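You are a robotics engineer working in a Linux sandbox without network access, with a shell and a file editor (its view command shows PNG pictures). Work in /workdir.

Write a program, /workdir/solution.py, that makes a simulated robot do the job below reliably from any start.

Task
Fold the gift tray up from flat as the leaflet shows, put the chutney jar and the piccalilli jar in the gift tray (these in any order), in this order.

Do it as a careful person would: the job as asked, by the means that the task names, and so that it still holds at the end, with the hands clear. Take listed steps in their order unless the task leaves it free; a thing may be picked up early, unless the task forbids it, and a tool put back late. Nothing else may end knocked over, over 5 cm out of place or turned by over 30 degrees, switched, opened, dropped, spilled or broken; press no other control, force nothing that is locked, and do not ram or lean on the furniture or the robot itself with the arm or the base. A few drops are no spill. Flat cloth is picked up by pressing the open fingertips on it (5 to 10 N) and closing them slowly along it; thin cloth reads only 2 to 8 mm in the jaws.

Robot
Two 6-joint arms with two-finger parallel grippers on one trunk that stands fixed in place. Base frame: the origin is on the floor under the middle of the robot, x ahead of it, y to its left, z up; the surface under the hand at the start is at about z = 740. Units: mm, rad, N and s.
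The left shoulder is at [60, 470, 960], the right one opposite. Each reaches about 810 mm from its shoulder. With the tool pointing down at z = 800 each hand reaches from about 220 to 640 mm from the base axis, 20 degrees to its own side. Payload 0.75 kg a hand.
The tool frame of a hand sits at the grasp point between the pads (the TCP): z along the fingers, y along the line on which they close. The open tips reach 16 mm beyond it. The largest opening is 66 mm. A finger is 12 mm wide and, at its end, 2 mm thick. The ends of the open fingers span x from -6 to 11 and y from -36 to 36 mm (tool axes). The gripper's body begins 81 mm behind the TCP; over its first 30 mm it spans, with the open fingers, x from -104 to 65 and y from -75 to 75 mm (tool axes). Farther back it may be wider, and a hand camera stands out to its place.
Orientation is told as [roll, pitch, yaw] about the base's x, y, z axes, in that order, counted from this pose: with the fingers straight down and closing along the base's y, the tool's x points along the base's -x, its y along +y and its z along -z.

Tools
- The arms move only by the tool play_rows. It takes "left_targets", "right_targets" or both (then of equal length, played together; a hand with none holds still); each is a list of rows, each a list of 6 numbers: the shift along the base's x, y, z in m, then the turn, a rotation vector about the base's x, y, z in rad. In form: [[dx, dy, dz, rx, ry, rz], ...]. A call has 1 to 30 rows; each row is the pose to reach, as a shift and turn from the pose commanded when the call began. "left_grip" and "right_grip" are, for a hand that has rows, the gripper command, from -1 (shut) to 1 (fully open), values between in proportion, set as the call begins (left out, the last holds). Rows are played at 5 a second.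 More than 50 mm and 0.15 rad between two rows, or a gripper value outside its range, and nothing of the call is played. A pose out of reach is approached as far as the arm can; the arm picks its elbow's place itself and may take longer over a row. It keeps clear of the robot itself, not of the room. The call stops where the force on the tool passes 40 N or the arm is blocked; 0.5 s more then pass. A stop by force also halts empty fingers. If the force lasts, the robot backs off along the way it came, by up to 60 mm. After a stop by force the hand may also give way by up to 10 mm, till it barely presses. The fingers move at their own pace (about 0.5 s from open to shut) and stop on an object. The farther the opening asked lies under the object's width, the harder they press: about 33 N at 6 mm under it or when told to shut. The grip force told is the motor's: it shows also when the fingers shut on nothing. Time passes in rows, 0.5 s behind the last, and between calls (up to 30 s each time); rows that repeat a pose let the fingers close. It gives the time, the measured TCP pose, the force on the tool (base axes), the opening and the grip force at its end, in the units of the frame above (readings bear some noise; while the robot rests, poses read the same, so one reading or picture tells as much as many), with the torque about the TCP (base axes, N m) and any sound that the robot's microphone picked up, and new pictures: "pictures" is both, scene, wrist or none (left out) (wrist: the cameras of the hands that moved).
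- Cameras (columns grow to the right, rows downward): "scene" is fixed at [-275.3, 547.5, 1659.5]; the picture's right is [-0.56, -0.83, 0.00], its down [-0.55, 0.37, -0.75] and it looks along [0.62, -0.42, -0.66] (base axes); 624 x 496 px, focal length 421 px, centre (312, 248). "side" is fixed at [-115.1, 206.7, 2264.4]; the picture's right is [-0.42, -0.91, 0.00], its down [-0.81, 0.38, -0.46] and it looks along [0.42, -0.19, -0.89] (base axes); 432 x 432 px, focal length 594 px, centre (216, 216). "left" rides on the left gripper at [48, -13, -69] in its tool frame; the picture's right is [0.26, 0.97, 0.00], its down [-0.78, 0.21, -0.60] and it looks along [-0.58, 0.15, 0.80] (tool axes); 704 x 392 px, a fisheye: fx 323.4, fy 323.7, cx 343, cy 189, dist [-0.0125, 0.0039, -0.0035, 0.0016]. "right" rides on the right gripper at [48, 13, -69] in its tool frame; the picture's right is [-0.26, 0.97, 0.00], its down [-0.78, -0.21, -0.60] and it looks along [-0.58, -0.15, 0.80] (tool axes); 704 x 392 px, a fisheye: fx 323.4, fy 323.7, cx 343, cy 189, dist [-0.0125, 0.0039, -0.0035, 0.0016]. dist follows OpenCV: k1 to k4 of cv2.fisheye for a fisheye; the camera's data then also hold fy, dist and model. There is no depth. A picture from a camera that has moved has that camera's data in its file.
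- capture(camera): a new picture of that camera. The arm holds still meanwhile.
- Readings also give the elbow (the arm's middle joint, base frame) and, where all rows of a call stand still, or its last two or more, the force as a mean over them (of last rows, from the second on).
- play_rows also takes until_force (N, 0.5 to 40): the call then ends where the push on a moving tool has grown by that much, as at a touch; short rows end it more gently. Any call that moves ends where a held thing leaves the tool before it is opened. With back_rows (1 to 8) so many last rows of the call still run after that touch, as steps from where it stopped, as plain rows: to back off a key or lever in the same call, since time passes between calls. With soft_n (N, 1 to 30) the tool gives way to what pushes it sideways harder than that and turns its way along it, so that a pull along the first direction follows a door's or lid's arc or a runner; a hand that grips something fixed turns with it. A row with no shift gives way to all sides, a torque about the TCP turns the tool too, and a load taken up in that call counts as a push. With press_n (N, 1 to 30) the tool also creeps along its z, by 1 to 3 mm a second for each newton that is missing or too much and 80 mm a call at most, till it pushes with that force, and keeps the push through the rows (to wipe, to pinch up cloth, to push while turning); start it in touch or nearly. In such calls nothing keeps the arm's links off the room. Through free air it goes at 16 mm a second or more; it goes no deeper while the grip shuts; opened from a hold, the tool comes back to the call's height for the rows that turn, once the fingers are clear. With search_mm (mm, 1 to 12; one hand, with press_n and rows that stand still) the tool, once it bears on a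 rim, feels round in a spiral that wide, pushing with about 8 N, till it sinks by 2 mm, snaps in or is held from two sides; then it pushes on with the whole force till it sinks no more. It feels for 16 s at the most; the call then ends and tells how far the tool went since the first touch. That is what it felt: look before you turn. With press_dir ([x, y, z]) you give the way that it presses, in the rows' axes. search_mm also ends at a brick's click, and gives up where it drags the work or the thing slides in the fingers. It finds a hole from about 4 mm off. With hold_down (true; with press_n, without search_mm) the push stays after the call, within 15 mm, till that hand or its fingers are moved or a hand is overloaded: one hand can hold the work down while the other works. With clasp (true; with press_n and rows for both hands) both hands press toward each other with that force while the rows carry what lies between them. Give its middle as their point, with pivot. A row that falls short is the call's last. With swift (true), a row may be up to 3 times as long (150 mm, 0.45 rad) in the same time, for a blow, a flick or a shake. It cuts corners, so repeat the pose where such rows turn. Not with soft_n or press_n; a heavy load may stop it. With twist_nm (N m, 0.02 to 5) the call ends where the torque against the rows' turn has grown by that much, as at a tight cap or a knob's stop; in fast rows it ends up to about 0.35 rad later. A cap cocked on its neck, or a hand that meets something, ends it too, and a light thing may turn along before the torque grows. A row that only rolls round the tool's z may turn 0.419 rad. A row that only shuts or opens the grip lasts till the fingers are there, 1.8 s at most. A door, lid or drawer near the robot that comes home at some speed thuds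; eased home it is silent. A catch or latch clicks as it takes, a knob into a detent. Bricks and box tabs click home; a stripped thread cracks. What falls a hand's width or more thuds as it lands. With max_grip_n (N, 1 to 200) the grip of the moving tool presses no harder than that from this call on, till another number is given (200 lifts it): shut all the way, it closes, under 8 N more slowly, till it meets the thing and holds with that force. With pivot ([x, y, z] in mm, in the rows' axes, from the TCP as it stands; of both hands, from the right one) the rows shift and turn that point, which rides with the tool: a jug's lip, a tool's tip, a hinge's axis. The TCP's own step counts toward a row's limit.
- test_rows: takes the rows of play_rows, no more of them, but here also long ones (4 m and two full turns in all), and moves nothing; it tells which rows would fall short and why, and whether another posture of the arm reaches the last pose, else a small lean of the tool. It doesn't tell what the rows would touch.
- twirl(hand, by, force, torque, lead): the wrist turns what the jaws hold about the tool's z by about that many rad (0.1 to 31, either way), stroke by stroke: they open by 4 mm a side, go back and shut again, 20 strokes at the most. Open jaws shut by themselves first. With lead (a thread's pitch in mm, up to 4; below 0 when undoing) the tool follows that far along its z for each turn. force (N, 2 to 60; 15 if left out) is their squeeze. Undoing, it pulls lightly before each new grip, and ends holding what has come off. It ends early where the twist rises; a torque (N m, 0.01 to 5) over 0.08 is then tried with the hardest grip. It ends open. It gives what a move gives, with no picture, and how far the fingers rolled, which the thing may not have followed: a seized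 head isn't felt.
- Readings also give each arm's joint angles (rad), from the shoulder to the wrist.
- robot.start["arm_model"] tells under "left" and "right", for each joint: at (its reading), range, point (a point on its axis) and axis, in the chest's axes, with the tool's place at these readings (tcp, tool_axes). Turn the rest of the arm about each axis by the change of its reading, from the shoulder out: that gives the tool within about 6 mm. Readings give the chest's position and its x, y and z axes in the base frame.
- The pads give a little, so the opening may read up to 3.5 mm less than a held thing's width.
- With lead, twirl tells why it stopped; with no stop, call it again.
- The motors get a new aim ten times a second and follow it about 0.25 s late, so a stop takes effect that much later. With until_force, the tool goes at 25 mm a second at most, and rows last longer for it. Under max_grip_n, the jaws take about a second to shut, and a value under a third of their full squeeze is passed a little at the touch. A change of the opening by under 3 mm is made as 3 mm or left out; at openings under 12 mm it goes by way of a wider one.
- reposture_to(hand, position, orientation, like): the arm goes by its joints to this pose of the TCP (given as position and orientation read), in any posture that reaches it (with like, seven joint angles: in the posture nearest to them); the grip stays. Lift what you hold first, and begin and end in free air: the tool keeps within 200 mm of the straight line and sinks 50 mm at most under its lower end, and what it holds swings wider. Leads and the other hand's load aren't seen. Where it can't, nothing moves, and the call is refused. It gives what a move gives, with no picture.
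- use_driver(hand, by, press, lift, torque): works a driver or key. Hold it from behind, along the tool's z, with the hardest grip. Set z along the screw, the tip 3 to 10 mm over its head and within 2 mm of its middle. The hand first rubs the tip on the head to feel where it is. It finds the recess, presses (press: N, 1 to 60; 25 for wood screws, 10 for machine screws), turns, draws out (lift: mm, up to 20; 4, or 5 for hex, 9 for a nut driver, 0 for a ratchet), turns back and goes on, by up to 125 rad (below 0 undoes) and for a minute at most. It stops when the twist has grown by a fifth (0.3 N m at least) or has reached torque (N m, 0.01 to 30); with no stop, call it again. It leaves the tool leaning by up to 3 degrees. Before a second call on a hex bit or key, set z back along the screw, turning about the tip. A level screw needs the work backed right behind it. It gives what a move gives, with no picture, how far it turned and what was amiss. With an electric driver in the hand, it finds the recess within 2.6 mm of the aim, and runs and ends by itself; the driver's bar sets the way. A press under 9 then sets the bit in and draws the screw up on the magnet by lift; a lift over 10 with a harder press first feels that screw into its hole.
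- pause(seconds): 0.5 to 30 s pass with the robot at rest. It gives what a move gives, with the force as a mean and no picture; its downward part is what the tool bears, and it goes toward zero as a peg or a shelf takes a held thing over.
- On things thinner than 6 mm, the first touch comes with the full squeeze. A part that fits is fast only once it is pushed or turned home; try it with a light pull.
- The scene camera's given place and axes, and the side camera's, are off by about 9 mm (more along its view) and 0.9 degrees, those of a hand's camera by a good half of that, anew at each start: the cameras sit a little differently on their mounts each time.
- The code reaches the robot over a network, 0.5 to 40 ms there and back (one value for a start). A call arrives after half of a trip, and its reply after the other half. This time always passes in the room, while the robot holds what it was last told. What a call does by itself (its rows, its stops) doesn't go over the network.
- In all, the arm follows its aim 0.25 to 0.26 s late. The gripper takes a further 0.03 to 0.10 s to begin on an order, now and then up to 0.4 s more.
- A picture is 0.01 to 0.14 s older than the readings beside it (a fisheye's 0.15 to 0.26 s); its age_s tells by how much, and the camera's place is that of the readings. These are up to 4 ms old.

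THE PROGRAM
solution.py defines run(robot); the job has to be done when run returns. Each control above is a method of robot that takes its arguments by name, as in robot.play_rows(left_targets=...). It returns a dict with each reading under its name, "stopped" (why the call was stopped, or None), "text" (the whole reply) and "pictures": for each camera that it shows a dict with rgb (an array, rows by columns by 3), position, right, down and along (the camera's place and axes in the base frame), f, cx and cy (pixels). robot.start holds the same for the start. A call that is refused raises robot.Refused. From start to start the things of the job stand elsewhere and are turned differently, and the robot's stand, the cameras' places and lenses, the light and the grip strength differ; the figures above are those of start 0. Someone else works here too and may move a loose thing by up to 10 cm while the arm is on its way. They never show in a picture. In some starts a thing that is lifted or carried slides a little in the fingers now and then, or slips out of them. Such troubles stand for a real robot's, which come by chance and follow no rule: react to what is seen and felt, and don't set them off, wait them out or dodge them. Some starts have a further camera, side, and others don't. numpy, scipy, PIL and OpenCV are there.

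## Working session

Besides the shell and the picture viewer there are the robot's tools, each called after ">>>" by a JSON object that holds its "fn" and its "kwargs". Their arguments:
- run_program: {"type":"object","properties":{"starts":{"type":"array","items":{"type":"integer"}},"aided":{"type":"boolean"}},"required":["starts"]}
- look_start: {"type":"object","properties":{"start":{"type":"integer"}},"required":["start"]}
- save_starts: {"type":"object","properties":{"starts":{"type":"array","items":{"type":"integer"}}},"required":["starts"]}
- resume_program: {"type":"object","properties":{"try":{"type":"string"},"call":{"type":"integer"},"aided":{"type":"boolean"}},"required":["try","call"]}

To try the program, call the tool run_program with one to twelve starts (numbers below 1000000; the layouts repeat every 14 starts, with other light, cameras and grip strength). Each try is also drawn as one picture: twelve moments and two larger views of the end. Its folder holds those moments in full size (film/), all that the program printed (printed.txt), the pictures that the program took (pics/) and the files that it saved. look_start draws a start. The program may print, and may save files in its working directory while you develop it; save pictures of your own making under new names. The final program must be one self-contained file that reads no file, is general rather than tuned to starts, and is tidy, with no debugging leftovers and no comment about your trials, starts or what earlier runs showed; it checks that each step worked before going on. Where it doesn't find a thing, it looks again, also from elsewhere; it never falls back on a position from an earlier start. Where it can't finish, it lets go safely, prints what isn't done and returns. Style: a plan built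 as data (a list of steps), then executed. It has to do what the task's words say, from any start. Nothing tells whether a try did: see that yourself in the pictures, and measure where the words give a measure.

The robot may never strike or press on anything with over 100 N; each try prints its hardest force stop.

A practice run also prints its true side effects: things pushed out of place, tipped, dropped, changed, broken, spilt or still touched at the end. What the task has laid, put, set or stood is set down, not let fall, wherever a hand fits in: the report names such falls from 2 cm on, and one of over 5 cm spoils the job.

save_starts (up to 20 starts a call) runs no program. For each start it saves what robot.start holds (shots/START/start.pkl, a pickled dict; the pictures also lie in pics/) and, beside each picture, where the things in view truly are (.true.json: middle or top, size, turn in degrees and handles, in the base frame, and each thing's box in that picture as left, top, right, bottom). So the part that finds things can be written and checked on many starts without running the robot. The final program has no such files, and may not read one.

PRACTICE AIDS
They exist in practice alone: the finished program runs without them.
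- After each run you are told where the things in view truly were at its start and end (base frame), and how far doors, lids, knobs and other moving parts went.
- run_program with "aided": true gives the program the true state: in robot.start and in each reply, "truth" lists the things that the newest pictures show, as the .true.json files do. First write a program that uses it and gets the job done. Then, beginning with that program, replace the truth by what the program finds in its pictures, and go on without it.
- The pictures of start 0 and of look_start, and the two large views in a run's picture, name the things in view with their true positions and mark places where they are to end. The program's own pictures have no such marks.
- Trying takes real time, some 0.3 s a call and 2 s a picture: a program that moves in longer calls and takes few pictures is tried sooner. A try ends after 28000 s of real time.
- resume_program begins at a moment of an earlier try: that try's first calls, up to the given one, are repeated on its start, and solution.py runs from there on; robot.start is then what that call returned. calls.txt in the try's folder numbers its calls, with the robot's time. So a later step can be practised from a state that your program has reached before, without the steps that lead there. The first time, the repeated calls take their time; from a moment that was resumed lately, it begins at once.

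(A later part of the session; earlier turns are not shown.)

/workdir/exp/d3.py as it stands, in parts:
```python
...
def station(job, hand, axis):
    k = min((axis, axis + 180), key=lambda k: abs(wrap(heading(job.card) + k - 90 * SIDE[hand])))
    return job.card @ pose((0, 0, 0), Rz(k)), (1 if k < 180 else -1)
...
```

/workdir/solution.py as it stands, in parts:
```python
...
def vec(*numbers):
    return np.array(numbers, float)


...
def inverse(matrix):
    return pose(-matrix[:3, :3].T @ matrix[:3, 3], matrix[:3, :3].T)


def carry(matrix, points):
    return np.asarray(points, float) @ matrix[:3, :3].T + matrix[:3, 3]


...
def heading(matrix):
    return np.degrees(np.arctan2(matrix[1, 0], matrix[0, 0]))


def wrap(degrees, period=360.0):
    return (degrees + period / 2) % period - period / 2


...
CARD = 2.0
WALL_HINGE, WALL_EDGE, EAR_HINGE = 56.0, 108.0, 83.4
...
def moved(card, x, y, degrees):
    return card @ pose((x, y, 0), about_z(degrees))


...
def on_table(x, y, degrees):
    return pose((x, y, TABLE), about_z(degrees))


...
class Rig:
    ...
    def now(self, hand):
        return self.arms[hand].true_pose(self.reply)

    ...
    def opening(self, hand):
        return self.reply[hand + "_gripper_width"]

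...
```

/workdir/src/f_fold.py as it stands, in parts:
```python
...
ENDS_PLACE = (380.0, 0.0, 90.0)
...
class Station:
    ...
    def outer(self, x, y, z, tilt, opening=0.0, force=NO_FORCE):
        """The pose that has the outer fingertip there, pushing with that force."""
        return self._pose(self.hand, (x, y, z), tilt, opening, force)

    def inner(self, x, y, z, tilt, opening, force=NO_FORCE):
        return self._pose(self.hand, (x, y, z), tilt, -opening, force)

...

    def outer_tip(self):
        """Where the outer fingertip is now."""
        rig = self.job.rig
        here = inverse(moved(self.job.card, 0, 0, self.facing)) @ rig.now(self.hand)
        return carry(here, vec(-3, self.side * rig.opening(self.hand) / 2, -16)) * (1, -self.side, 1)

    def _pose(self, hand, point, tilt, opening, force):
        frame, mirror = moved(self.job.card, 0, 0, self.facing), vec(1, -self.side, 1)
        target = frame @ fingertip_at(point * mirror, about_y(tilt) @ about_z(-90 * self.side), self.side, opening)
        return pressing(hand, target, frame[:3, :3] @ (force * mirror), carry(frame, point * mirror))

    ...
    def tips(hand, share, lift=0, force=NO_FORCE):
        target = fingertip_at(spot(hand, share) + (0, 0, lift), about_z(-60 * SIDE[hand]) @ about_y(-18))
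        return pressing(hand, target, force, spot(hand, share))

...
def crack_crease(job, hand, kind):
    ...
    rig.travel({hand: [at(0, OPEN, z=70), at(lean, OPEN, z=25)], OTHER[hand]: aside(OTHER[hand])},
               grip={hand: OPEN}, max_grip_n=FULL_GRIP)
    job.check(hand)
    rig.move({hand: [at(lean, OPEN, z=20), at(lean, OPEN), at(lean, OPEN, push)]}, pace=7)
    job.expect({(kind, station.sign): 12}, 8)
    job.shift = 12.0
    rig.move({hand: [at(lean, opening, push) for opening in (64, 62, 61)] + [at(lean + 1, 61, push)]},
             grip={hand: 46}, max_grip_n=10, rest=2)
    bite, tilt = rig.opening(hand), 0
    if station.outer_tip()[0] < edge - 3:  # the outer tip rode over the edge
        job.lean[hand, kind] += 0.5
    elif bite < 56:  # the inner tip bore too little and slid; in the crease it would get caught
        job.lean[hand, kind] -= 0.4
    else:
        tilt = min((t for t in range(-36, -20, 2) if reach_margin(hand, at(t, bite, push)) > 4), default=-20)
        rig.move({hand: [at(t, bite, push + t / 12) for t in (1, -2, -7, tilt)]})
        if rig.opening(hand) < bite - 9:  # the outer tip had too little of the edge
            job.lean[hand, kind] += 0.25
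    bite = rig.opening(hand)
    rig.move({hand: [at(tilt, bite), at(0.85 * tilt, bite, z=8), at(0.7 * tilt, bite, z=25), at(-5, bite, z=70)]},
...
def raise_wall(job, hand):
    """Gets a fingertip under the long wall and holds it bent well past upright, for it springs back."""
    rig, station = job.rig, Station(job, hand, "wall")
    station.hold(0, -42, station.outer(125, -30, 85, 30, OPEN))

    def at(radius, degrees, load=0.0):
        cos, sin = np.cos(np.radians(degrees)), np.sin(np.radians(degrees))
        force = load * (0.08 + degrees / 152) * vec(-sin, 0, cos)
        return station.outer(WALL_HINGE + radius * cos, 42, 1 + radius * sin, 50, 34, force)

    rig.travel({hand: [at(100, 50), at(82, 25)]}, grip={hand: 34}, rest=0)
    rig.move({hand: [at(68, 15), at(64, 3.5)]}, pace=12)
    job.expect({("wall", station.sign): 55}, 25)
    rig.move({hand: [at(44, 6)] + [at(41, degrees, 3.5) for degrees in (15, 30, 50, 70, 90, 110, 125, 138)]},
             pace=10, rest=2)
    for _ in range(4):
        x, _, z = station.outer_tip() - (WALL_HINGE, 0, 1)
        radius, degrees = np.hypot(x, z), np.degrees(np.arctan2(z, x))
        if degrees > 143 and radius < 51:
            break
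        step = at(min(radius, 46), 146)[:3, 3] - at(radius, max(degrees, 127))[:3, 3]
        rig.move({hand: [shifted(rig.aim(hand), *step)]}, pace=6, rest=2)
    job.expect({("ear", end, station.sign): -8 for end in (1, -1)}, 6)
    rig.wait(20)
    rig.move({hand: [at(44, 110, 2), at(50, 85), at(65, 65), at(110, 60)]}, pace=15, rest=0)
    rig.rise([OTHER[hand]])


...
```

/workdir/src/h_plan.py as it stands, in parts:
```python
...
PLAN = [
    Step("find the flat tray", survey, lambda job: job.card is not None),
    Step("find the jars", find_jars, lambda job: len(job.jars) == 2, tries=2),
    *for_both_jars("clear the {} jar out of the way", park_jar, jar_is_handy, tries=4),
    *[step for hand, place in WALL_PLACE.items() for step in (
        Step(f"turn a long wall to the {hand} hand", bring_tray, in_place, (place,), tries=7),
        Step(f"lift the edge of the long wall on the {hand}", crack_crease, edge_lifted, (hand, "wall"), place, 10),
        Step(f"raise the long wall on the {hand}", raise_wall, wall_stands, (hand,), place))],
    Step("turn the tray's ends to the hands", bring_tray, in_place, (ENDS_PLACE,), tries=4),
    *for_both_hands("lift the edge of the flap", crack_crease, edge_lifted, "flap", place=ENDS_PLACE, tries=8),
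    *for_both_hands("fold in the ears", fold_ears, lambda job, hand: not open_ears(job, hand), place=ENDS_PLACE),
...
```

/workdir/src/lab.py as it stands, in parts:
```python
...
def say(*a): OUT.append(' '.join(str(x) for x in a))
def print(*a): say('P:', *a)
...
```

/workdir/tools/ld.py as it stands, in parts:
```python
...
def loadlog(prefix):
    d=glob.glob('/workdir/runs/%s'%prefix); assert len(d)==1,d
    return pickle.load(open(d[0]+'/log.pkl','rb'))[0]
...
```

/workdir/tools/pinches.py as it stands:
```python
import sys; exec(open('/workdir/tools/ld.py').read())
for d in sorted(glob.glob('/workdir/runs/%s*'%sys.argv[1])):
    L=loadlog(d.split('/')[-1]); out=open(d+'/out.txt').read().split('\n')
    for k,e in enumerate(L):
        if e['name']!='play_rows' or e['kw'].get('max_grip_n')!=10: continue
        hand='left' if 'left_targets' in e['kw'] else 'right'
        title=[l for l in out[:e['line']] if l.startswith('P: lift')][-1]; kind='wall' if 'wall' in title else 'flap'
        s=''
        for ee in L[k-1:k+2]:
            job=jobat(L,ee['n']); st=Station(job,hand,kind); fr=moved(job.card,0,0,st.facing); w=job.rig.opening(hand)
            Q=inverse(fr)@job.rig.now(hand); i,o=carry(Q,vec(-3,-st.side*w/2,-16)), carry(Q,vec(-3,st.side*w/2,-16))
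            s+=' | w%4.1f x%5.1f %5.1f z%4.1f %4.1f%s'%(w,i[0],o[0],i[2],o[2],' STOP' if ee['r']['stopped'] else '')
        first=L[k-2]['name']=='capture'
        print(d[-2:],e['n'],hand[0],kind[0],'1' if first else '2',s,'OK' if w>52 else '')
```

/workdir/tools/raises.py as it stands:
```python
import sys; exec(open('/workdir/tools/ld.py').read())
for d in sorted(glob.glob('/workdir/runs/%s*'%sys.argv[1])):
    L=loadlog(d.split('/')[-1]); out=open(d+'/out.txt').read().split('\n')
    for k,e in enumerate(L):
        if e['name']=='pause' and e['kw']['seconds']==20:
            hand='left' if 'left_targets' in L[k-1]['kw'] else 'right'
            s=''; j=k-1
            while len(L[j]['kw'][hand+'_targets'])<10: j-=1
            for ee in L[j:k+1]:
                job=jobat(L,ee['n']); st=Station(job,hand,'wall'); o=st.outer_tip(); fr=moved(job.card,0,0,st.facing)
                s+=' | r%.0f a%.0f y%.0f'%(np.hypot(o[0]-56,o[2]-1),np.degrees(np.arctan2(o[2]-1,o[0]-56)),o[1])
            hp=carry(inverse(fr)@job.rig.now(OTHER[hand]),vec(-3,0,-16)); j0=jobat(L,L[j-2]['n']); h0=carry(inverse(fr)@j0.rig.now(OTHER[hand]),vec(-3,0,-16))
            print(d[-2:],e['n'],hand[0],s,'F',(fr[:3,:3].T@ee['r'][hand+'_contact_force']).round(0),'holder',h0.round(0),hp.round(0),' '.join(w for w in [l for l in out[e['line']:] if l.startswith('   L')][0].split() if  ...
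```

```bash
cd /workdir; sed -n 300,380p src/f_fold.py; cat runs/054_start144/printed.txt; cat tools/st.py; cat exp/k8.py
```

```text
def close_end(job, hand):
    """Rolls the end over the ears, squeezes it flat and slides its tabs down into their slots.

    The inner finger takes the flap up, over and down; the outer one backs the end's outside.
    """
    rig, station = job.rig, Station(job, hand, "end")
    station.hold(-28, -25, station.over_end())

    def at(x, z, tilt, opening):
        return station.inner(x, END_Y, z, tilt, opening)

    def squeeze(target, opening, **options):
        for _ in range(2):
            with suppress(Trouble):  # the flap can give way between the jaws, or jolt the floor with its tabs
                return rig.move({hand: [target]}, grip={hand: opening}, **options)
            rig.move({OTHER[hand]: [station.holder(-28, -25, CARD, 8)]}, pace=6)
        rig.move({hand: [target]}, grip={hand: opening}, **options)

    if sum(job.angles[crease] for crease in station.end_creases()) < 120:
        opening, way = 50, ((200, 115, 40), (195, 52, 45), (168, 54, 45), (149, 71, 42), (127, 85, 35),
                            (104, 90, 30), (84, 86, 25), (69, 76, 25), (60, 63, 25))
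    else:  # it was rolled before and has sprung back: the outer finger first pushes it upright
        opening, way = 44, ((120, 115, 45), (105, 78, 45), (80, 74, 45), (59, 70, 42))
    way = [at(*spot, opening) for spot in way]
    rig.travel({hand: way[:2]}, grip={hand: opening}, rest=0)
    job.expect(station.end_angles(55, 45, 50), 20)
    clicks = rig.clicks
    rig.move({hand: way[2:]}, pace=12, rest=0)
    for spot in ((59, 57, 22, 40), (58, 52, 15, 32), (58, 40, 3, 31),
                 (59, 28, 0, 30), (66, 21, 0, 22), (74, 19, 0, 14)):
        squeeze(at(*spot), spot[3], pace=8)
    low, high, bottom = (station.outer(83.5, END_Y, z, 0) for z in (19, 34, 3))
    for begin in (low, high, high):  # the flap follows the sliding fingers only little by little
        if begin is high:
            squeeze(begin, 16)
        squeeze(begin, 0, max_grip_n=FULL_GRIP, rest=4)
        squeeze(begin, 0, max_grip_n=5, rest=4)
        squeeze(bottom, 0, pace=4, rest=2)
        squeeze(bottom, 16, max_grip_n=FULL_GRIP, rest=2)
        if rig.clicks - clicks + job.tabs_home[station.sign] >= 2:
            break
    job.tabs_home[station.sign] += rig.clicks - clicks
    if job.tabs_home[station.sign]:
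        job.expect(station.end_angles(90, 89, 91), 3)
    rig.grip(hand, 22, rest=1)
    rig.rise(HANDS, 90)


def end_closed(job, hand):
    sign = Station(job, hand, "end").sign
    return job.tabs_home[sign] > 0 and job.angles["end", sign] > 82
find the flat tray
find the jars
clear the left jar out of the way
clear the right jar out of the way
turn a long wall to the right hand
lift the edge of the long wall on the right
lift the edge of the long wall on the right
raise the long wall on the right
turn a long wall to the left hand
lift the edge of the long wall on the left
lift the edge of the long wall on the left
raise the long wall on the left
turn the tray's ends to the hands
lift the edge of the flap on the right
lift the edge of the flap on the left
fold in the ears on the right
fold in the ears on the left
square the long walls
lift the end on the right
lift the end on the left
roll over and lock the end on the right
roll over and lock the end on the left
  stopped in row 1 (left hand): the held thing left the tool; the commanded pose is now the measured one
roll over and lock the end on the left
put the left jar in the tray
put the right jar in the tray
The tray is folded and holds both jars.
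# usage: st.py RUNDIR_PREFIX TAG  -> exp/state.py
import pickle,sys,glob,base64
d=glob.glob('/workdir/runs/%s*'%sys.argv[1]); assert len(d)==1,d; d=d[0]
L,M=pickle.load(open(d+'/log.pkl','rb')); m=[m for m in M if m[0]==sys.argv[2]][-1]
open('/workdir/exp/state.py','w').write('\nRESUME = %r\n'%((m[0],m[1],base64.b64encode(m[2]).decode()),)); print(d.replace('/workdir/',''),'call',m[1])
STOP = 6
```

```bash
cd /workdir; cat src/g_jars.py
```

```text
# ----------------------------------------------------------------------------
# The jars. They are numbered from left to right as they are first found.
# ----------------------------------------------------------------------------

# Where the hands go to look for jars, one after another: x, y to the hand's side, z, yaw.
JAR_LOOKOUTS = ((400, 470, 1010, -85), (265, 330, 1000, 0), (470, 330, 1000, 55),
                (400, 200, 1000, -50), (430, 330, 1010, -160), (300, 150, 1000, -10))
TABLE_AREA = (195, -620), (780, 620)
PLATFORM = (195, 835)  # the robot's own top reaches over the table to this x, up to this z
PARKING = ((430, 420), (510, 420), (350, 430), (430, 490))  # to either side
SURE_LID = 0.42
GRASP_HEIGHT = 16.0  # of the fingertips over a jar's foot
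LID_LIFT = 42.0  # this much higher, they are just clear of its lid
LOW_LIFT, HIGH_LIFT = 8.0, 74.0  # how high a jar is carried over the table, and over the tray's walls


def search_jars(job, known):
    """Looks around till the jars that are not among the known places are found; returns their places."""
    rig, found = job.rig, []
    for lookout in JAR_LOOKOUTS:
        rig.travel({hand: mirrored(hand, *lookout) for hand in HANDS}, grip=BOTH_OPEN, pictures="wrist")
        lids = [lid for hand in HANDS for lid in find_lids(rig.view(hand), *TABLE_AREA, 2.5)]
        for x, y, score in sorted(lids, key=lambda lid: -lid[2]):
            if score > SURE_LID and all(np.linalg.norm(other - (x, y)) > 35 for other in known + found):
                found.append(vec(x, y))
        if len(known + found) >= 2:
            return found[:2 - len(known)]
    raise Trouble("a jar is not in sight")


def find_jars(job):
    job.jars = sorted(search_jars(job, []), key=lambda place: -place[1])


def lid_near(job, hand, place, within, others):
    """The place of the lid that the hand's camera sees near that place, or None."""
    lids = find_lids(job.rig.view(hand), place - within, place + within, 1.5 if within < 80 else 2.0)
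    return next((vec(x, y) for x, y, score in lids
                 if score > SURE_LID and all(np.linalg.norm(other - (x, y)) > 25 for other in others)), None)


def at_jar(place, yaw, tilt, lift=0.0):
    return fingertip_at((*place, TABLE + GRASP_HEIGHT + lift), about_z(yaw) @ about_y(-tilt))


def drawn_back(where):
    """Back along the fingers, so that what lies before them stays in the camera's view."""
    return where @ pose((0, 0, 45))


def under_hand(where):
    return carry(where, vec(-3, 0, -16))[:2]


def choose_grasp(job, place, others):
    """The hand, yaw and tilt that reach a jar most upright and clear of the things around it."""
    hand = "left" if place[1] > 0 else "right"
    away = np.degrees(np.arctan2(*(place - shoulder(hand)[:2])[::-1]))

    def ease(choice):
        low, close, high = (at_jar(place, *choice, lift) for lift in (0, LID_LIFT, HIGH_LIFT))
        margin = min(reach_margin(hand, at) for at in (low, drawn_back(close), high))
        points = gripper_points(low, OPEN)
        room = [np.maximum(points[:, 0] - PLATFORM[0], points[:, 2] - PLATFORM[1]).min()]
        room += [np.maximum(np.linalg.norm(points[:, :2] - other, axis=1) - JAR_RADIUS,
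                            points[:, 2] - TABLE - JAR_HEIGHT).min() for other in others]
        x, y, z = np.abs(carry(inverse(job.card), points)).T
        if job.angles["wall", 1] > 45:
            room.append(np.maximum(np.abs(np.maximum(x - 83, y - WALL_HINGE)), z - 54).min())
        return 5 * min(margin, 12) + 3 * min(*room, 15) - abs(choice[1]) - 0.1 * abs(choice[0] - away)

    return hand, *max(product(away + np.arange(-135, 136, 15), (0, 12, -12, 24, 36)), key=ease)


def approach_jar(job, number):
    """Brings an open hand over the jar, following it if it has been moved. Returns the hand, yaw and tilt."""
    rig, others = job.rig, [place for index, place in enumerate(job.jars) if index != number]
    for _ in range(4):
        place = job.jars[number]
        hand, yaw, tilt = choose_grasp(job, place, others)
        hover = drawn_back(at_jar(place, yaw, tilt, LID_LIFT))
        rig.travel({hand: hover, OTHER[hand]: mirrored(OTHER[hand], 390, 240, 920, -80)},
                   grip=BOTH_OPEN, max_grip_n=FULL_GRIP)
        seen = lid_near(job, hand, place, 60, others)
        if seen is not None and np.linalg.norm(seen - place) < 15:
            job.jars[number] = seen
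            job.unseen.discard(number)
            return hand, yaw, tilt
        job.jars[number] = search_jars(job, others)[0] if seen is None else seen
    raise Trouble("the jar does not stay where it is seen")


@contextmanager
def jar_in_hand(job, number, hand, yaw, tilt):
    """Lifts the jar that is under the hand, to be carried to just over its new place, and then sets it down.

    If something goes wrong on the way, it is taken back to where it stood.
    """
    rig, place = job.rig, job.jars[number]

    def set_down():
        if rig.opening(hand) < 34:
            raise Slipped("the jar has left the fingers")
        gap = max(rig.now(hand)[2, 3] - taken_at, 0)
        rig.move({hand: [shifted(rig.aim(hand), 0, 0, -gap - 6)]}, pace=4, rest=2)
        job.jars[number] = under_hand(rig.aim(hand))
        rig.grip(hand, 58, rest=3)
        rig.rise([hand], LID_LIFT)
        rig.move({hand: [drawn_back(rig.aim(hand))]}, pace=15, grip={hand: OPEN})
        seen = lid_near(job, hand, job.jars[number], 40, [job.jars[1 - number]])
        if seen is not None:
            job.jars[number] = seen
            job.unseen.discard(number)

    def take_back():
        here, back = rig.now(hand), at_jar(place, yaw, tilt, HIGH_LIFT)
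        try:
            rig.move({hand: [shifted(here, 0, 0, back[2, 3] - here[2, 3])]}, pace=12, rest=0)
            rig.move({hand: swing(hand, rig.aim(hand), back) + [at_jar(place, yaw, tilt, LOW_LIFT)]}, pace=12, rest=0)
        except Trouble:  # then it is lowered where it is, till it stands on something
            here = rig.now(hand)
            rig.move({hand: [shifted(here, 0, 0, back[2, 3] - HIGH_LIFT - here[2, 3])]}, pace=5, until_force=15)
            raise

    job.unseen.add(number)
    rig.move({hand: [at_jar(place, yaw, tilt, LID_LIFT)]}, pace=14)
    place = lid_near(job, hand, place, 25, [])  # a finger that came down on the lid would tip the jar
    if place is None or np.linalg.norm(place - job.jars[number]) > 10:
        raise Trouble("the jar is no longer under the hand")
    rig.move({hand: [at_jar(place, yaw, tilt, lift) for lift in (LID_LIFT - 6, 0)]}, pace=4, rest=2, until_force=15)
    if rig.grip(hand, 0, 20, rest=6) < 34:
        raise Trouble("the fingers shut on nothing")
    taken_at = rig.now(hand)[2, 3]
    try:
        rig.move({hand: [at_jar(place, yaw, tilt, LOW_LIFT)]}, pace=8, rest=0)
        yield
    except Slipped:
        job.jars[number] = under_hand(rig.now(hand))
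        raise
    except Trouble:
        take_back()
        set_down()
        raise
    set_down()


def is_handy(job, place, margin=0):
    """Whether the place is out of the way of the blank and of the folding hands, and in easy reach."""
    way = np.linspace(job.card[:2, 3], ENDS_PLACE[:2], 9)
    hand = "left" if place[1] > 0 else "right"
    return (np.linalg.norm(way - place, axis=1).min() > 275 + margin
            and (abs(place[0] - ENDS_PLACE[0] - END_Y) > 95 or abs(place[1]) > 398)
            and np.linalg.norm(place - shoulder(hand)[:2]) < 570)


def jar_is_handy(job, number):
    return number not in job.unseen and is_handy(job, job.jars[number])


def set_aside(job, number, hand, yaw, tilt):
    """Moves the jar that is under the hand, just over the table, to the nearest free spot at its side."""
    spots = [vec(x, y * SIDE[hand]) for x, y in PARKING]
    spot = min((spot for spot in spots if np.linalg.norm(spot - job.jars[1 - number]) > 75),
               key=lambda spot: (not is_handy(job, spot, 15), np.linalg.norm(spot - job.jars[number])))
    with jar_in_hand(job, number, hand, yaw, tilt):
        job.rig.move({hand: swing(hand, job.rig.aim(hand), at_jar(spot, yaw, tilt, LOW_LIFT))}, pace=18)


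def park_jar(job, number):
    grasp = approach_jar(job, number)
    if not jar_is_handy(job, number):
        set_aside(job, number, *grasp)


def in_tray_axes(job, place):
    return carry(inverse(job.card), (*place, TABLE))[:2]


def jar_in_tray(job, number):
    return number not in job.unseen and all(np.abs(in_tray_axes(job, job.jars[number])) < (64, 38))


def free_spot(job, number, hand):
    """Where in the tray the jar is to stand, and the yaw at which the jaws close across the tray."""
    station = Station(job, hand, "end")
    x = 36 * station.sign
    if jar_in_tray(job, 1 - number):
        taken = in_tray_axes(job, job.jars[1 - number])[0]
        x = -np.copysign(np.clip(62 - abs(taken), 36, 52), taken)
    return carry(job.card, (x, 0, 0))[:2], heading(job.card) + station.facing + 180


def pack_jar(job, number):
    """Carries the jar low till it nears something, looks at the tray again, and lifts the jar in."""
    hand, yaw, tilt = approach_jar(job, number)
    if jar_in_tray(job, number):
        return
    if tilt > 12:  # too far off to be taken upright enough
        return set_aside(job, number, hand, yaw, tilt)
    rig, stop = job.rig, job.jars[number]
    for spot in np.linspace(stop, free_spot(job, number, hand)[0], 40):
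        if all(np.abs(in_tray_axes(job, spot)) < (140, 112)) or np.linalg.norm(spot - job.jars[1 - number]) < 75:
            break
        stop = spot
    with jar_in_hand(job, number, hand, yaw, tilt):
        rig.move({hand: [at_jar(stop, yaw, tilt, LOW_LIFT)]}, pace=18)
        if not job.find([OTHER[hand]]):
            raise Trouble("the tray is not where it was last seen")
        goal, goal_yaw = free_spot(job, number, hand)
        over = at_jar(goal, goal_yaw, tilt, HIGH_LIFT)
        rig.move({hand: [at_jar(stop, yaw, tilt, HIGH_LIFT)]}, pace=14, rest=0)
        rig.move({hand: swing(hand, rig.aim(hand), over)}, pace=18)
        rig.move({hand: [at_jar(goal, goal_yaw, tilt, CARD + LOW_LIFT)]}, pace=5, rest=0, until_force=15)
```

```bash
cd /workdir; cat tools/closings.py; python3 tools/closings.py 046 | head -40; tail -130 runs/054_start144/calls.txt | awk '{d=$2-p; p=$2; printf "%s:%.1f%s ", $1,d,substr($4,1,1)}'; echo; echo; tail -110 runs/054_start145/calls.txt | awk '{d=$2-p; p=$2; printf "%s:%.1f%s ", $1,d,substr($4,1,1)}'
```

```text
import sys,glob,pickle,re
import numpy as np
for d in sorted(sum([glob.glob('/workdir/runs/%s*'%p) for p in sys.argv[1:]],[])):
    try: L,M=pickle.load(open(d+'/log.pkl','rb'))
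    except Exception: continue
    m={t:n for t,n,_ in M}
    for tag,nx,h in (('18','19','right'),('19','20','left')):
        if tag not in m: continue
        s=[]
        for e in L:
            if m[tag]<e['n']<=m.get(nx,1e9) and e['name']=='play_rows':
                kw,r=e['kw'],e['r']
                if kw.get('max_grip_n') in (5,9,14): s.append('G%d:%.1f'%(kw['max_grip_n'],r[h+'_gripper_width'])); last=1
                elif s and last: s.append('>%.1f F%.0f'%(r[h+'_gripper_width'],r[h+'_contact_force'][2])); last=0
                if r.get('heard'): s.append('['+str(r['heard']).replace('click','c')+']'); last=0
        print(d[-11:],h[0],' '.join(s))
46_start120 r G5:6.0 >6.2 F10 [c, c]
46_start120 l G5:6.0 >6.2 F10 [c, c]
46_start122 r G5:6.0 >6.2 F9 [c, c]
46_start122 l G5:14.0 >16.1 F11 G5:6.0 >6.2 F7 [c, c]
158:408.3p 159:2.6p 160:0.0c 161:2.4p 162:1.5p 163:1.2p 164:2.8p 165:1.5p 166:1.1p 167:1.7p 168:3.4p 169:3.6p 170:1.1p 171:2.1p 172:0.0c 173:2.1p 174:1.9p 175:3.5p 176:2.6p 177:1.7p 178:3.5p 179:3.1p 180:1.2p 181:2.1p 182:0.0c 183:1.7p 184:1.9p 185:3.5p 186:2.8p 187:1.7p 188:3.6p 189:3.3p 190:1.2p 191:2.1p 192:0.0c 193:2.6p 194:4.2p 195:0.9p 196:0.9p 197:1.1p 198:1.2p 199:0.9p 200:1.4p 201:1.5p 202:1.6p 203:1.7p 204:1.1p 205:1.1p 206:2.0p 207:2.9p 208:3.2p 209:1.1p 210:2.4p 211:0.0c 212:2.6p 213:4.1p 214:0.9p 215:1.0p 216:1.1p 217:1.1p 218:1.1p 219:1.6p 220:0.5p 221:0.9p 222:1.3p 223:1.9p 224:0.9p 225:1.4p 226:2.1p 227:3.0p 228:3.2p 229:1.1p 230:2.3p 231:0.1c 232:2.0p 233:1.5p 234:1.4p 235:0.9p 236:1.3p 237:1.1p 238:1.0p 239:0.9p 240:1.5p 241:1.6p 242:1.7p 243:1.3p 244:1.1p 245:1.7p 246:1.6p 247:2.5p 248:1.3p 249:1.1p 250:1.9p 251:2.8p 252:4.9p 253:0.0c 254:1.5p 255:0.1c 256:3.1p 257:2.7p 258:0.8p 259:4.2p 260:0.0c 261:1.8p 262:3.1p 263:3.3p 264:1.4p 265:1.5p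 266:1.3p 267:1.6p 268:0.0c 269:1.9p 270:4.9p 271:0.0c 272:1.6p 273:0.0c 274:3.1p 275:3.0p 276:0.7p 277:3.9p 278:0.0c 279:1.8p 280:3.0p 281:3.3p 282:1.5p 283:1.5p 284:1.4p 285:1.5p 286:0.0c 287:2.2p 

163:421.5p 164:1.3p 165:0.0c 166:3.2p 167:3.2p 168:1.1p 169:2.3p 170:0.0c 171:2.7p 172:1.5p 173:1.2p 174:2.6p 175:1.5p 176:1.1p 177:1.7p 178:3.3p 179:3.4p 180:1.1p 181:2.1p 182:0.0c 183:1.8p 184:2.0p 185:3.5p 186:2.5p 187:1.7p 188:3.6p 189:3.3p 190:1.2p 191:2.3p 192:0.0c 193:1.8p 194:1.9p 195:3.5p 196:2.8p 197:1.7p 198:3.5p 199:3.4p 200:1.1p 201:2.4p 202:0.0c 203:2.6p 204:4.1p 205:0.9p 206:0.9p 207:1.1p 208:1.2p 209:0.9p 210:0.9p 211:1.5p 212:1.5p 213:2.0p 214:1.3p 215:1.1p 216:2.0p 217:2.9p 218:3.7p 219:1.1p 220:2.1p 221:0.0c 222:2.8p 223:4.1p 224:0.9p 225:0.9p 226:1.6p 227:1.1p 228:1.5p 229:0.9p 230:1.6p 231:1.5p 232:1.9p 233:1.1p 234:1.1p 235:1.9p 236:3.0p 237:4.8p 238:0.0c 239:1.6p 240:0.0c 241:3.1p 242:3.0p 243:0.7p 244:3.9p 245:0.0c 246:1.8p 247:3.1p 248:3.3p 249:1.6p 250:1.5p 251:1.3p 252:1.3p 253:0.0c 254:2.0p 255:4.6p 256:0.0c 257:1.6p 258:0.0c 259:3.2p 260:2.7p 261:0.7p 262:3.9p 263:0.0c 264:1.9p 265:3.0p 266:3.3p 267:1.6p 268:1.5p 269:1.3p 270:1.5p 271:0.0c 272:2.1p 
```

```bash
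cd /workdir; python3 - <<'E'
exec(open('/workdir/tools/ld.py').read())
L=loadlog('046_start120')
for e in L[::-1]:
    if e['r'].get('truth') and e['r'].get('pictures'):
        for t in e['r']['truth']: print(t)
        break
E
grep -h heard runs/03[456]*/out.txt runs/046*/out.txt | awk '{$1="";$2="";print}' | sort | uniq -c
```

```text
{'name': 'gift tray', 'centre': [380.0, -5.0, 741.0], 'size': [171.0, 112.0, 2.0], 'yaw': 88.0, 'tilt': 0, 'foot_top_z': [740.0, 742.0]}
{'name': 'chutney jar', 'centre': [377.0, 30.0, 764.0], 'size': [43.0, 43.0, 45.0], 'yaw': 130.0, 'tilt': 0, 'foot_top_z': [742.0, 787.0]}
{'name': 'gift tray inside', 'top': [376.0, -5.0, 742.0], 'size': [132.0, 86.0], 'yaw': 88.0}
{'name': 'piccalilli jar', 'centre': [378.0, -39.0, 764.0], 'size': [43.0, 43.0, 45.0], 'yaw': 172.0, 'tilt': 0, 'foot_top_z': [742.0, 787.0]}
{'name': 'gift tray left wall top', 'centre': [378.0, -89.0, 793.0], 'moves': 'turns', 'axis': [-1.0, 0.03, 0.0], 'pivot': [378.0, -92.0, 793.0], 'now': 89.7, 'shut_open': [90.0, 0.0]}
{'name': 'gift tray right wall top', 'centre': [383.0, 78.0, 793.0], 'moves': 'turns', 'axis': [1.0, -0.03, 0.0], 'pivot': [383.0, 81.0, 793.0], 'now': 89.1, 'shut_open': [90.0, 0.0]}
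{'name': 'gift tray left outer wall', 'centre': [378.0, -91.0, 767.0], 'moves': 'turns', 'axis': [-1.0, 0.03, 0.0], 'pivot': [378.0, -91.0, 741.0], 'now': 89.5, 'shut_open': [90.0, 0.0]}
{'name': 'gift tray left inner wall', 'centre': [378.0, -87.0, 767.0], 'handles': [[378.0, -86.0, 750.0]], 'moves': 'turns', 'axis': [-1.0, 0.03, 0.0], 'pivot': [378.0, -87.0, 793.0], 'now': 90.4, 'shut_open': [90.0, 0.0]}
{'name': 'gift tray right outer wall', 'centre': [383.0, 81.0, 767.0], 'moves': 'turns', 'axis': [1.0, -0.03, 0.0], 'pivot': [383.0, 80.0, 741.0], 'now': 89.5, 'shut_open': [90.0, 0.0]}
{'name': 'gift tray right inner wall', 'centre': [383.0, 76.0, 767.0], 'handles': [[383.0, 76.0, 750.0]], 'moves': 'turns', 'axis': [1.0, -0.03, 0.0], 'pivot': [383.0, 76.0, 793.0], 'now': 91.3, 'shut_open': [90.0, 0.0]}
{'name': 'gift tray left back ear', 'centre': [346.0, -88.0, 766.0], 'handles': [[366.0, -89.0, 762.0]], 'moves': 'turns', 'axis': [-0.01, 0.0, 1.0], 'pivot': [322.0, -87.0, 767.0], 'now': 89.5, 'shut_open': [90.0, 0.0]}
{'name': 'gift tray right back ear', 'centre': [351.0, 79.0, 766.0], 'handles': [[370.0, 79.0, 762.0]], 'moves': 'turns', 'axis': [0.01, 0.0, -1.0], 'pivot': [326.0, 80.0, 767.0], 'now': 89.5, 'shut_open': [90.0, 0.0]}
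{'name': 'gift tray left front ear', 'centre': [410.0, -90.0, 766.0], 'handles': [[390.0, -89.0, 762.0]], 'moves': 'turns', 'axis': [-0.01, 0.0, -1.0], 'pivot': [434.0, -90.0, 767.0], 'now': 89.5, 'shut_open': [90.0, 0.0]}
{'name': 'gift tray right front ear', 'centre': [415.0, 77.0, 766.0], 'handles': [[395.0, 78.0, 762.0]], 'moves': 'turns', 'axis': [0.01, 0.0, 1.0], 'pivot': [439.0, 76.0, 767.0], 'now': 89.5, 'shut_open': [90.0, 0.0]}
{'name': 'gift tray back wall', 'centre': [324.0, -4.0, 767.0], 'moves': 'turns', 'axis': [0.03, 1.0, 0.0], 'pivot': [324.0, -4.0, 741.0], 'now': 89.2, 'shut_open': [90.0, 0.0]}
{'name': 'gift tray front wall', 'centre': [437.0, -7.0, 767.0], 'moves': 'turns', 'axis': [-0.03, -1.0, 0.0], 'pivot': [436.0, -7.0, 741.0], 'now': 89.3, 'shut_open': [90.0, 0.0]}
     56   click, click
```

```bash
cd /workdir; python3 - <<'E'
p='/workdir/src/f_fold.py'; s=open(p).read()
old=s[s.index('    def outer_tip(self):'):s.index('    def _pose(self')]
new='''    def tips(self):
        """Where the inner and the outer fingertip are now."""
        rig = self.job.rig
        here = inverse(moved(self.job.card, 0, 0, self.facing)) @ rig.now(self.hand)
        half = self.side * rig.opening(self.hand) / 2
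        return [carry(here, vec(-3, y, -16)) * (1, -self.side, 1) for y in (-half, half)]

'''
s=s.replace(old,new)
s=s.replace('''    bite, tilt = rig.opening(hand), 0
    if station.outer_tip()[0] < edge - 3:  # the outer tip rode over the edge
        job.lean[hand, kind] += 0.5
''','''    bite, tilt, (inner, outer) = rig.opening(hand), 0, station.tips()
    if outer[0] < edge - 3 or (bite < 56 and outer[2] > inner[2] - CARD / 2):  # the outer tip rode up over the edge
        job.lean[hand, kind] += 0.5
''')
s=s.replace('station.outer_tip() - (WALL_HINGE, 0, 1)','station.tips()[1] - (WALL_HINGE, 0, 1)')
open(p,'w').write(s)
p='/workdir/src/h_plan.py'; s=open(p).read()
s=s.replace('(hand, "wall"), place, 10)','(hand, "wall"), place, 15)').replace('place=ENDS_PLACE, tries=8)','place=ENDS_PLACE, tries=15)')
open(p,'w').write(s)
E
grep -n "outer_tip\|^CARD\|CARD =" src/*.py tools/*.py; cat tools/mk.sh
python3 tools/st.py 055_start146 5
cat > exp/k8.py <<'E'
STOP = 6
_cc = crack_crease
def crack_crease(job, hand, kind):
    before = job.lean[hand, kind]; _cc(job, hand, kind); say('   lean %.2f -> %.2f' % (before, job.lean[hand, kind]))
PLAN[:] = [s._replace(action=crack_crease) if s.action is _cc else s for s in PLAN]
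_J2 = Job
def Job(robot):
    job = _J2(robot); job.lean['right', 'wall'] = 1.6; job.card = on_table(368.8, -2.8, heading(job.card) + wrap(23.9 - heading(job.card), 180)); return job
E
tools/mk.sh exp/state.py exp/k8.py; tail -12 solution.py | cut -c1-150
```

```text
src/b_vision.py:159:CARD = 2.0
tools/raises.py:10:                job=jobat(L,ee['n']); st=Station(job,hand,'wall'); o=st.outer_tip(); fr=moved(job.card,0,0,st.facing)
#!/bin/bash
# usage: mk.sh [exp/state.py] exp/eN.py   (development build)
cd /workdir; cat src/[a-k]_*.py src/lab.py "$@" > solution.py; python3 -m py_compile solution.py && echo built
runs/055_start146 call 42
built
    return _move(self, paths, *a, **kw)
Rig.move = _checked

RESUME = ('5', 42, 'gASVBxEAAAAAAAB9lCiMBGNhcmSUjBZudW1weS5fY29yZS5tdWx0aWFycmF5lIwMX3JlY29uc3RydWN0lJOUjAVudW1weZSMB25kYXJyYXmUk5RLAIWUQwFilIeUUpQoSw
STOP = 6
_cc = crack_crease
def crack_crease(job, hand, kind):
    before = job.lean[hand, kind]; _cc(job, hand, kind); say('   lean %.2f -> %.2f' % (before, job.lean[hand, kind]))
PLAN[:] = [s._replace(action=crack_crease) if s.action is _cc else s for s in PLAN]
_J2 = Job
def Job(robot):
    job = _J2(robot); job.lean['right', 'wall'] = 1.6; job.card = on_table(368.8, -2.8, heading(job.card) + wrap(23.9 - heading(job.card), 180)); retu
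```

>>> {"fn": "resume_program", "kwargs": {"try": "054_start146", "call": 37}}

```text
start 146: the program ran to its end; ended at 140 s after 29 calls; force stops 1, the hardest at 40 N; side effects: none; picture: runs/058_start146/film.png
truly, at the start (base frame, mm): gift tray middle [372.0, -61.0, 741.0], turned -24.0 degrees; chutney jar middle [451.0, 257.0, 762.0], turned -40.0 degrees; gift tray inside top [374.0, -58.0, 742.0], turned -24.0 degrees; piccalilli jar middle [547.0, -341.0, 762.0], turned 119.0 degrees; gift tray left back ear middle [306.0, 56.0, 741.0], turned to 0.0 degrees (shut 90.0, open 0.0); gift tray back wall middle [405.0, 14.0, 741.0], turned to -0.0 degrees (shut 90.0, open 0.0); gift tray front wall middle [339.0, -137.0, 741.0], turned to -0.0 degrees (shut 90.0, open 0.0); gift tray right front ear middle [439.0, -178.0, 741.0], turned to -0.0 degrees (shut 90.0, open 0.0); gift tray left outer wall middle [270.0, -16.0, 741.0], turned to 0.0 degrees (shut 90.0, open 0.0); gift tray left wall top middle [244.0, -5.0, 741.0], turned to -0.0 degrees (shut 90.0, open 0.0); gift tray left inner wall middle [218.0, 6.0, 741.0], turned to -0.0 degrees (shut 90.0, open 0.0); gift tray right outer wall middle [475.0, -106.0, 741.0], turned to 0.0 degrees (shut 90.0, open 0.0); gift tray right wall top middle [501.0, -118.0, 741.0], turned to -0.0 degrees (shut 90.0, open 0.0); gift tray right inner wall middle [526.0, -129.0, 741.0], turned to -0.0 degrees (shut 90.0, open 0.0); gift tray left front ear middle [241.0, -92.0, 741.0], turned to -0.0 degrees (shut 90.0, open 0.0); gift tray right back ear middle [503.0, -31.0, 741.0], turned to -0.0 degrees (shut 90.0, open 0.0)
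truly, at the end (base frame, mm): gift tray middle [367.0, 8.0, 741.0], turned 24.0 degrees; chutney jar middle [427.0, 416.0, 762.0], turned -40.0 degrees; gift tray inside top [366.0, 12.0, 742.0], turned 24.0 degrees; piccalilli jar middle [547.0, -341.0, 762.0], turned 119.0 degrees; gift tray right back ear middle [433.0, 125.0, 741.0], turned to 0.4 degrees (shut 90.0, open 0.0); gift tray left front ear middle [301.0, -108.0, 750.0], turned to 0.9 degrees (shut 90.0, open 0.0); gift tray back wall middle [334.0, 83.0, 741.0], turned to 0.1 degrees (shut 90.0, open 0.0); gift tray front wall middle [400.0, -65.0, 750.0], turned to 21.0 degrees (shut 90.0, open 0.0); gift tray right outer wall middle [470.0, 54.0, 741.0], turned to 0.1 degrees (shut 90.0, open 0.0); gift tray right wall top middle [496.0, 65.0, 741.0], turned to -0.0 degrees (shut 90.0, open 0.0); gift tray left outer wall middle [265.0, -37.0, 741.0], turned to 0.4 degrees (shut 90.0, open 0.0); gift tray right inner wall middle [521.0, 76.0, 741.0], turned to 0.0 degrees (shut 90.0, open 0.0); gift tray left wall top middle [239.0, -49.0, 741.0], turned to 0.0 degrees (shut 90.0, open 0.0); gift tray left back ear middle [236.0, 38.0, 741.0], turned to 0.7 degrees (shut 90.0, open 0.0); gift tray right front ear middle [498.0, -20.0, 750.0], turned to 0.2 degrees (shut 90.0, open 0.0); gift tray left inner wall middle [214.0, -60.0, 742.0], turned to 0.0 degrees (shut 90.0, open 0.0)
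truly, parts that move: gift tray left back ear turns from 90 (shut) to 0 (open) degrees: 0 at the start, 0 to 0.7 on the way, 0.7 at the end; gift tray back wall turns from 90 (shut) to 0 (open) degrees: -0 at the start, -0.1 to 0.1 on the way, 0.1 at the end; gift tray front wall turns from 90 (shut) to 0 (open) degrees: -0 at the start, -0.1 to 49.7 on the way, 21 at the end; gift tray right front ear turns from 90 (shut) to 0 (open) degrees: -0 at the start, -0 to 0.3 on the way, 0.2 at the end; gift tray left outer wall turns from 90 (shut) to 0 (open) degrees: 0 at the start, 0 to 0.9 on the way, 0.4 at the end; gift tray left wall top turns from 90 (shut) to 0 (open) degrees: -0 at the start, -0 to -0 on the way, 0 at the end; gift tray left inner wall turns from 90 (shut) to 0 (open) degrees: -0 at the start, -0 to -0 on the way, 0 at the end; gift tray right outer wall turns from 90 (shut) to 0 (open) degrees: 0 at the start, 0 to 0.4 on the way, 0.1 at the end
P: Not done: raise the long wall on the right; turn a long wall to the left hand; lift the
```

```bash
cd /workdir; cat runs/058_start146/out.txt | cut -c1-200; python3 tools/pinches.py 058
```

```text
## 5 call 42 t=94
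P: lift the edge of the long wall on the right
   L44 r ok 79 1.00 (367 -2 -156) 
   lean 1.60 -> 2.10
   L48 lr ok 276 1.00 (369 -4 -156) 
P: lift the edge of the long wall on the right
   L50 r ok 75 0.94 (367 -3 -156) 
   lean 2.10 -> 2.35
   L55 lr ok 273 1.00 (369 -2 -156) 
P: lift the edge of the long wall on the right
   L57 r ok 78 1.00 (368 -1 -156) 
P:   stopped in row 8 (right hand): the force on the tool passed its limit at 40 N (the readings are from after the stop); the commanded pose is now the measured one
   L64 lr ok 276 1.00 (371 4 -156) W+=9
P: lift the edge of the long wall on the right
   L66 r ok 75 0.99 (369 5 -156) 
   lean 2.35 -> 2.35
   L71 lr ok 271 0.99 (371 10 -156) W+=20
P: Not done: raise the long wall on the right; turn a long wall to the left hand; lift the edge of the long wall on the left; raise the long wall on the left; turn the tray's ends to the hands; lift t
46 46 r w 1  | w66.0 x 45.7 111.7 z 2.4  1.7 | w54.7 x 53.4 108.1 z 2.2  1.5 | w56.8 x 41.1  97.7 z67.5 72.3 OK
46 52 r w 1  | w66.0 x 45.0 111.0 z 2.3  1.2 | w62.9 x 45.2 108.1 z 2.3  0.8 | w46.2 x 45.2  84.1 z 2.9 27.7 
46 59 r w 1  | w66.0 x 47.1 113.0 z 2.4  1.0 | w60.9 x 46.9 107.8 z 2.1  0.4 | w57.5 x 44.9  96.2 z 2.9 28.9 STOP OK
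46 68 r w 1  | w66.0 x 46.4 112.4 z 2.2  1.3 | w60.9 x 46.7 107.5 z 2.2  0.8 | w55.1 x 46.5  92.6 z 3.1 33.2 OK
```

```bash
cd /workdir; python3 - <<'E'
p='/workdir/src/f_fold.py'; s=open(p).read()
s=s.replace("# the outer tip rode up over the edge","# the outer tip rode up on the edge")
open(p,'w').write(s)
E
sed -i 's/st.outer_tip()/st.tips()[1]/' tools/raises.py
cat src/[a-k]_*.py > solution.py; python3 -m py_compile solution.py && cp solution.py keep/v059.py; awk 'length>120' solution.py; diff keep/v054.py solution.py; python3 -m pyflakes solution.py 2>&1 | head; sed -n 1,40p solution.py
```

```text
999,1000c999,1000
<     def outer_tip(self):
<         """Where the outer fingertip is now."""
---
>     def tips(self):
>         """Where the inner and the outer fingertip are now."""
1003c1003,1004
<         return carry(here, vec(-3, self.side * rig.opening(self.hand) / 2, -16)) * (1, -self.side, 1)
---
>         half = self.side * rig.opening(self.hand) / 2
>         return [carry(here, vec(-3, y, -16)) * (1, -self.side, 1) for y in (-half, half)]
1131,1132c1132,1133
<     bite, tilt = rig.opening(hand), 0
<     if station.outer_tip()[0] < edge - 3:  # the outer tip rode over the edge
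---
>     bite, tilt, (inner, outer) = rig.opening(hand), 0, station.tips()
>     if outer[0] < edge - 3 or (bite < 56 and outer[2] > inner[2] - CARD / 2):  # the outer tip rode up on the edge
1166c1167
<         x, _, z = station.outer_tip() - (WALL_HINGE, 0, 1)
---
>         x, _, z = station.tips()[1] - (WALL_HINGE, 0, 1)
1546c1547
<         Step(f"lift the edge of the long wall on the {hand}", crack_crease, edge_lifted, (hand, "wall"), place, 10),
---
>         Step(f"lift the edge of the long wall on the {hand}", crack_crease, edge_lifted, (hand, "wall"), place, 15),
1549c1550
<     *for_both_hands("lift the edge of the flap", crack_crease, edge_lifted, "flap", place=ENDS_PLACE, tries=8),
---
>     *for_both_hands("lift the edge of the flap", crack_crease, edge_lifted, "flap", place=ENDS_PLACE, tries=15),
python3.13: No module named pyflakes
"""Folds the gift tray up from its flat blank and stands the two jars in it.

The hand cameras find the blank and the jars; a model of the blank, matched to its outline, tells
its place and the angle of each crease. The folding follows the leaflet: long walls up, ears in,
ends rolled over the ears till their tabs click into the floor. The steps are listed in PLAN, at
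the end of this file. Each is checked by a new look, and repeated if it has not worked.
"""

from collections import namedtuple
from contextlib import contextmanager, suppress
from functools import cached_property
from itertools import product

import cv2
import numpy as np
from scipy.ndimage import map_coordinates
from scipy.optimize import least_squares
from scipy.spatial.transform import Rotation

# ----------------------------------------------------------------------------
# Poses. Lengths are in mm. A pose is a 4 x 4 matrix. The "hand frame" sits at
# the TCP: y is the line on which the jaws close, z points back along the
# fingers, and it equals the base axes when the orientation reads [0, 0, 0].
# ----------------------------------------------------------------------------

HANDS = ("left", "right")
SIDE = {"left": 1, "right": -1}
OTHER = {"left": "right", "right": "left"}
TABLE = 740.0


def vec(*numbers):
    return np.array(numbers, float)


def unit(v):
    return v / (np.linalg.norm(v, axis=-1, keepdims=True) + 1e-12)


def turn(rotvec):
```

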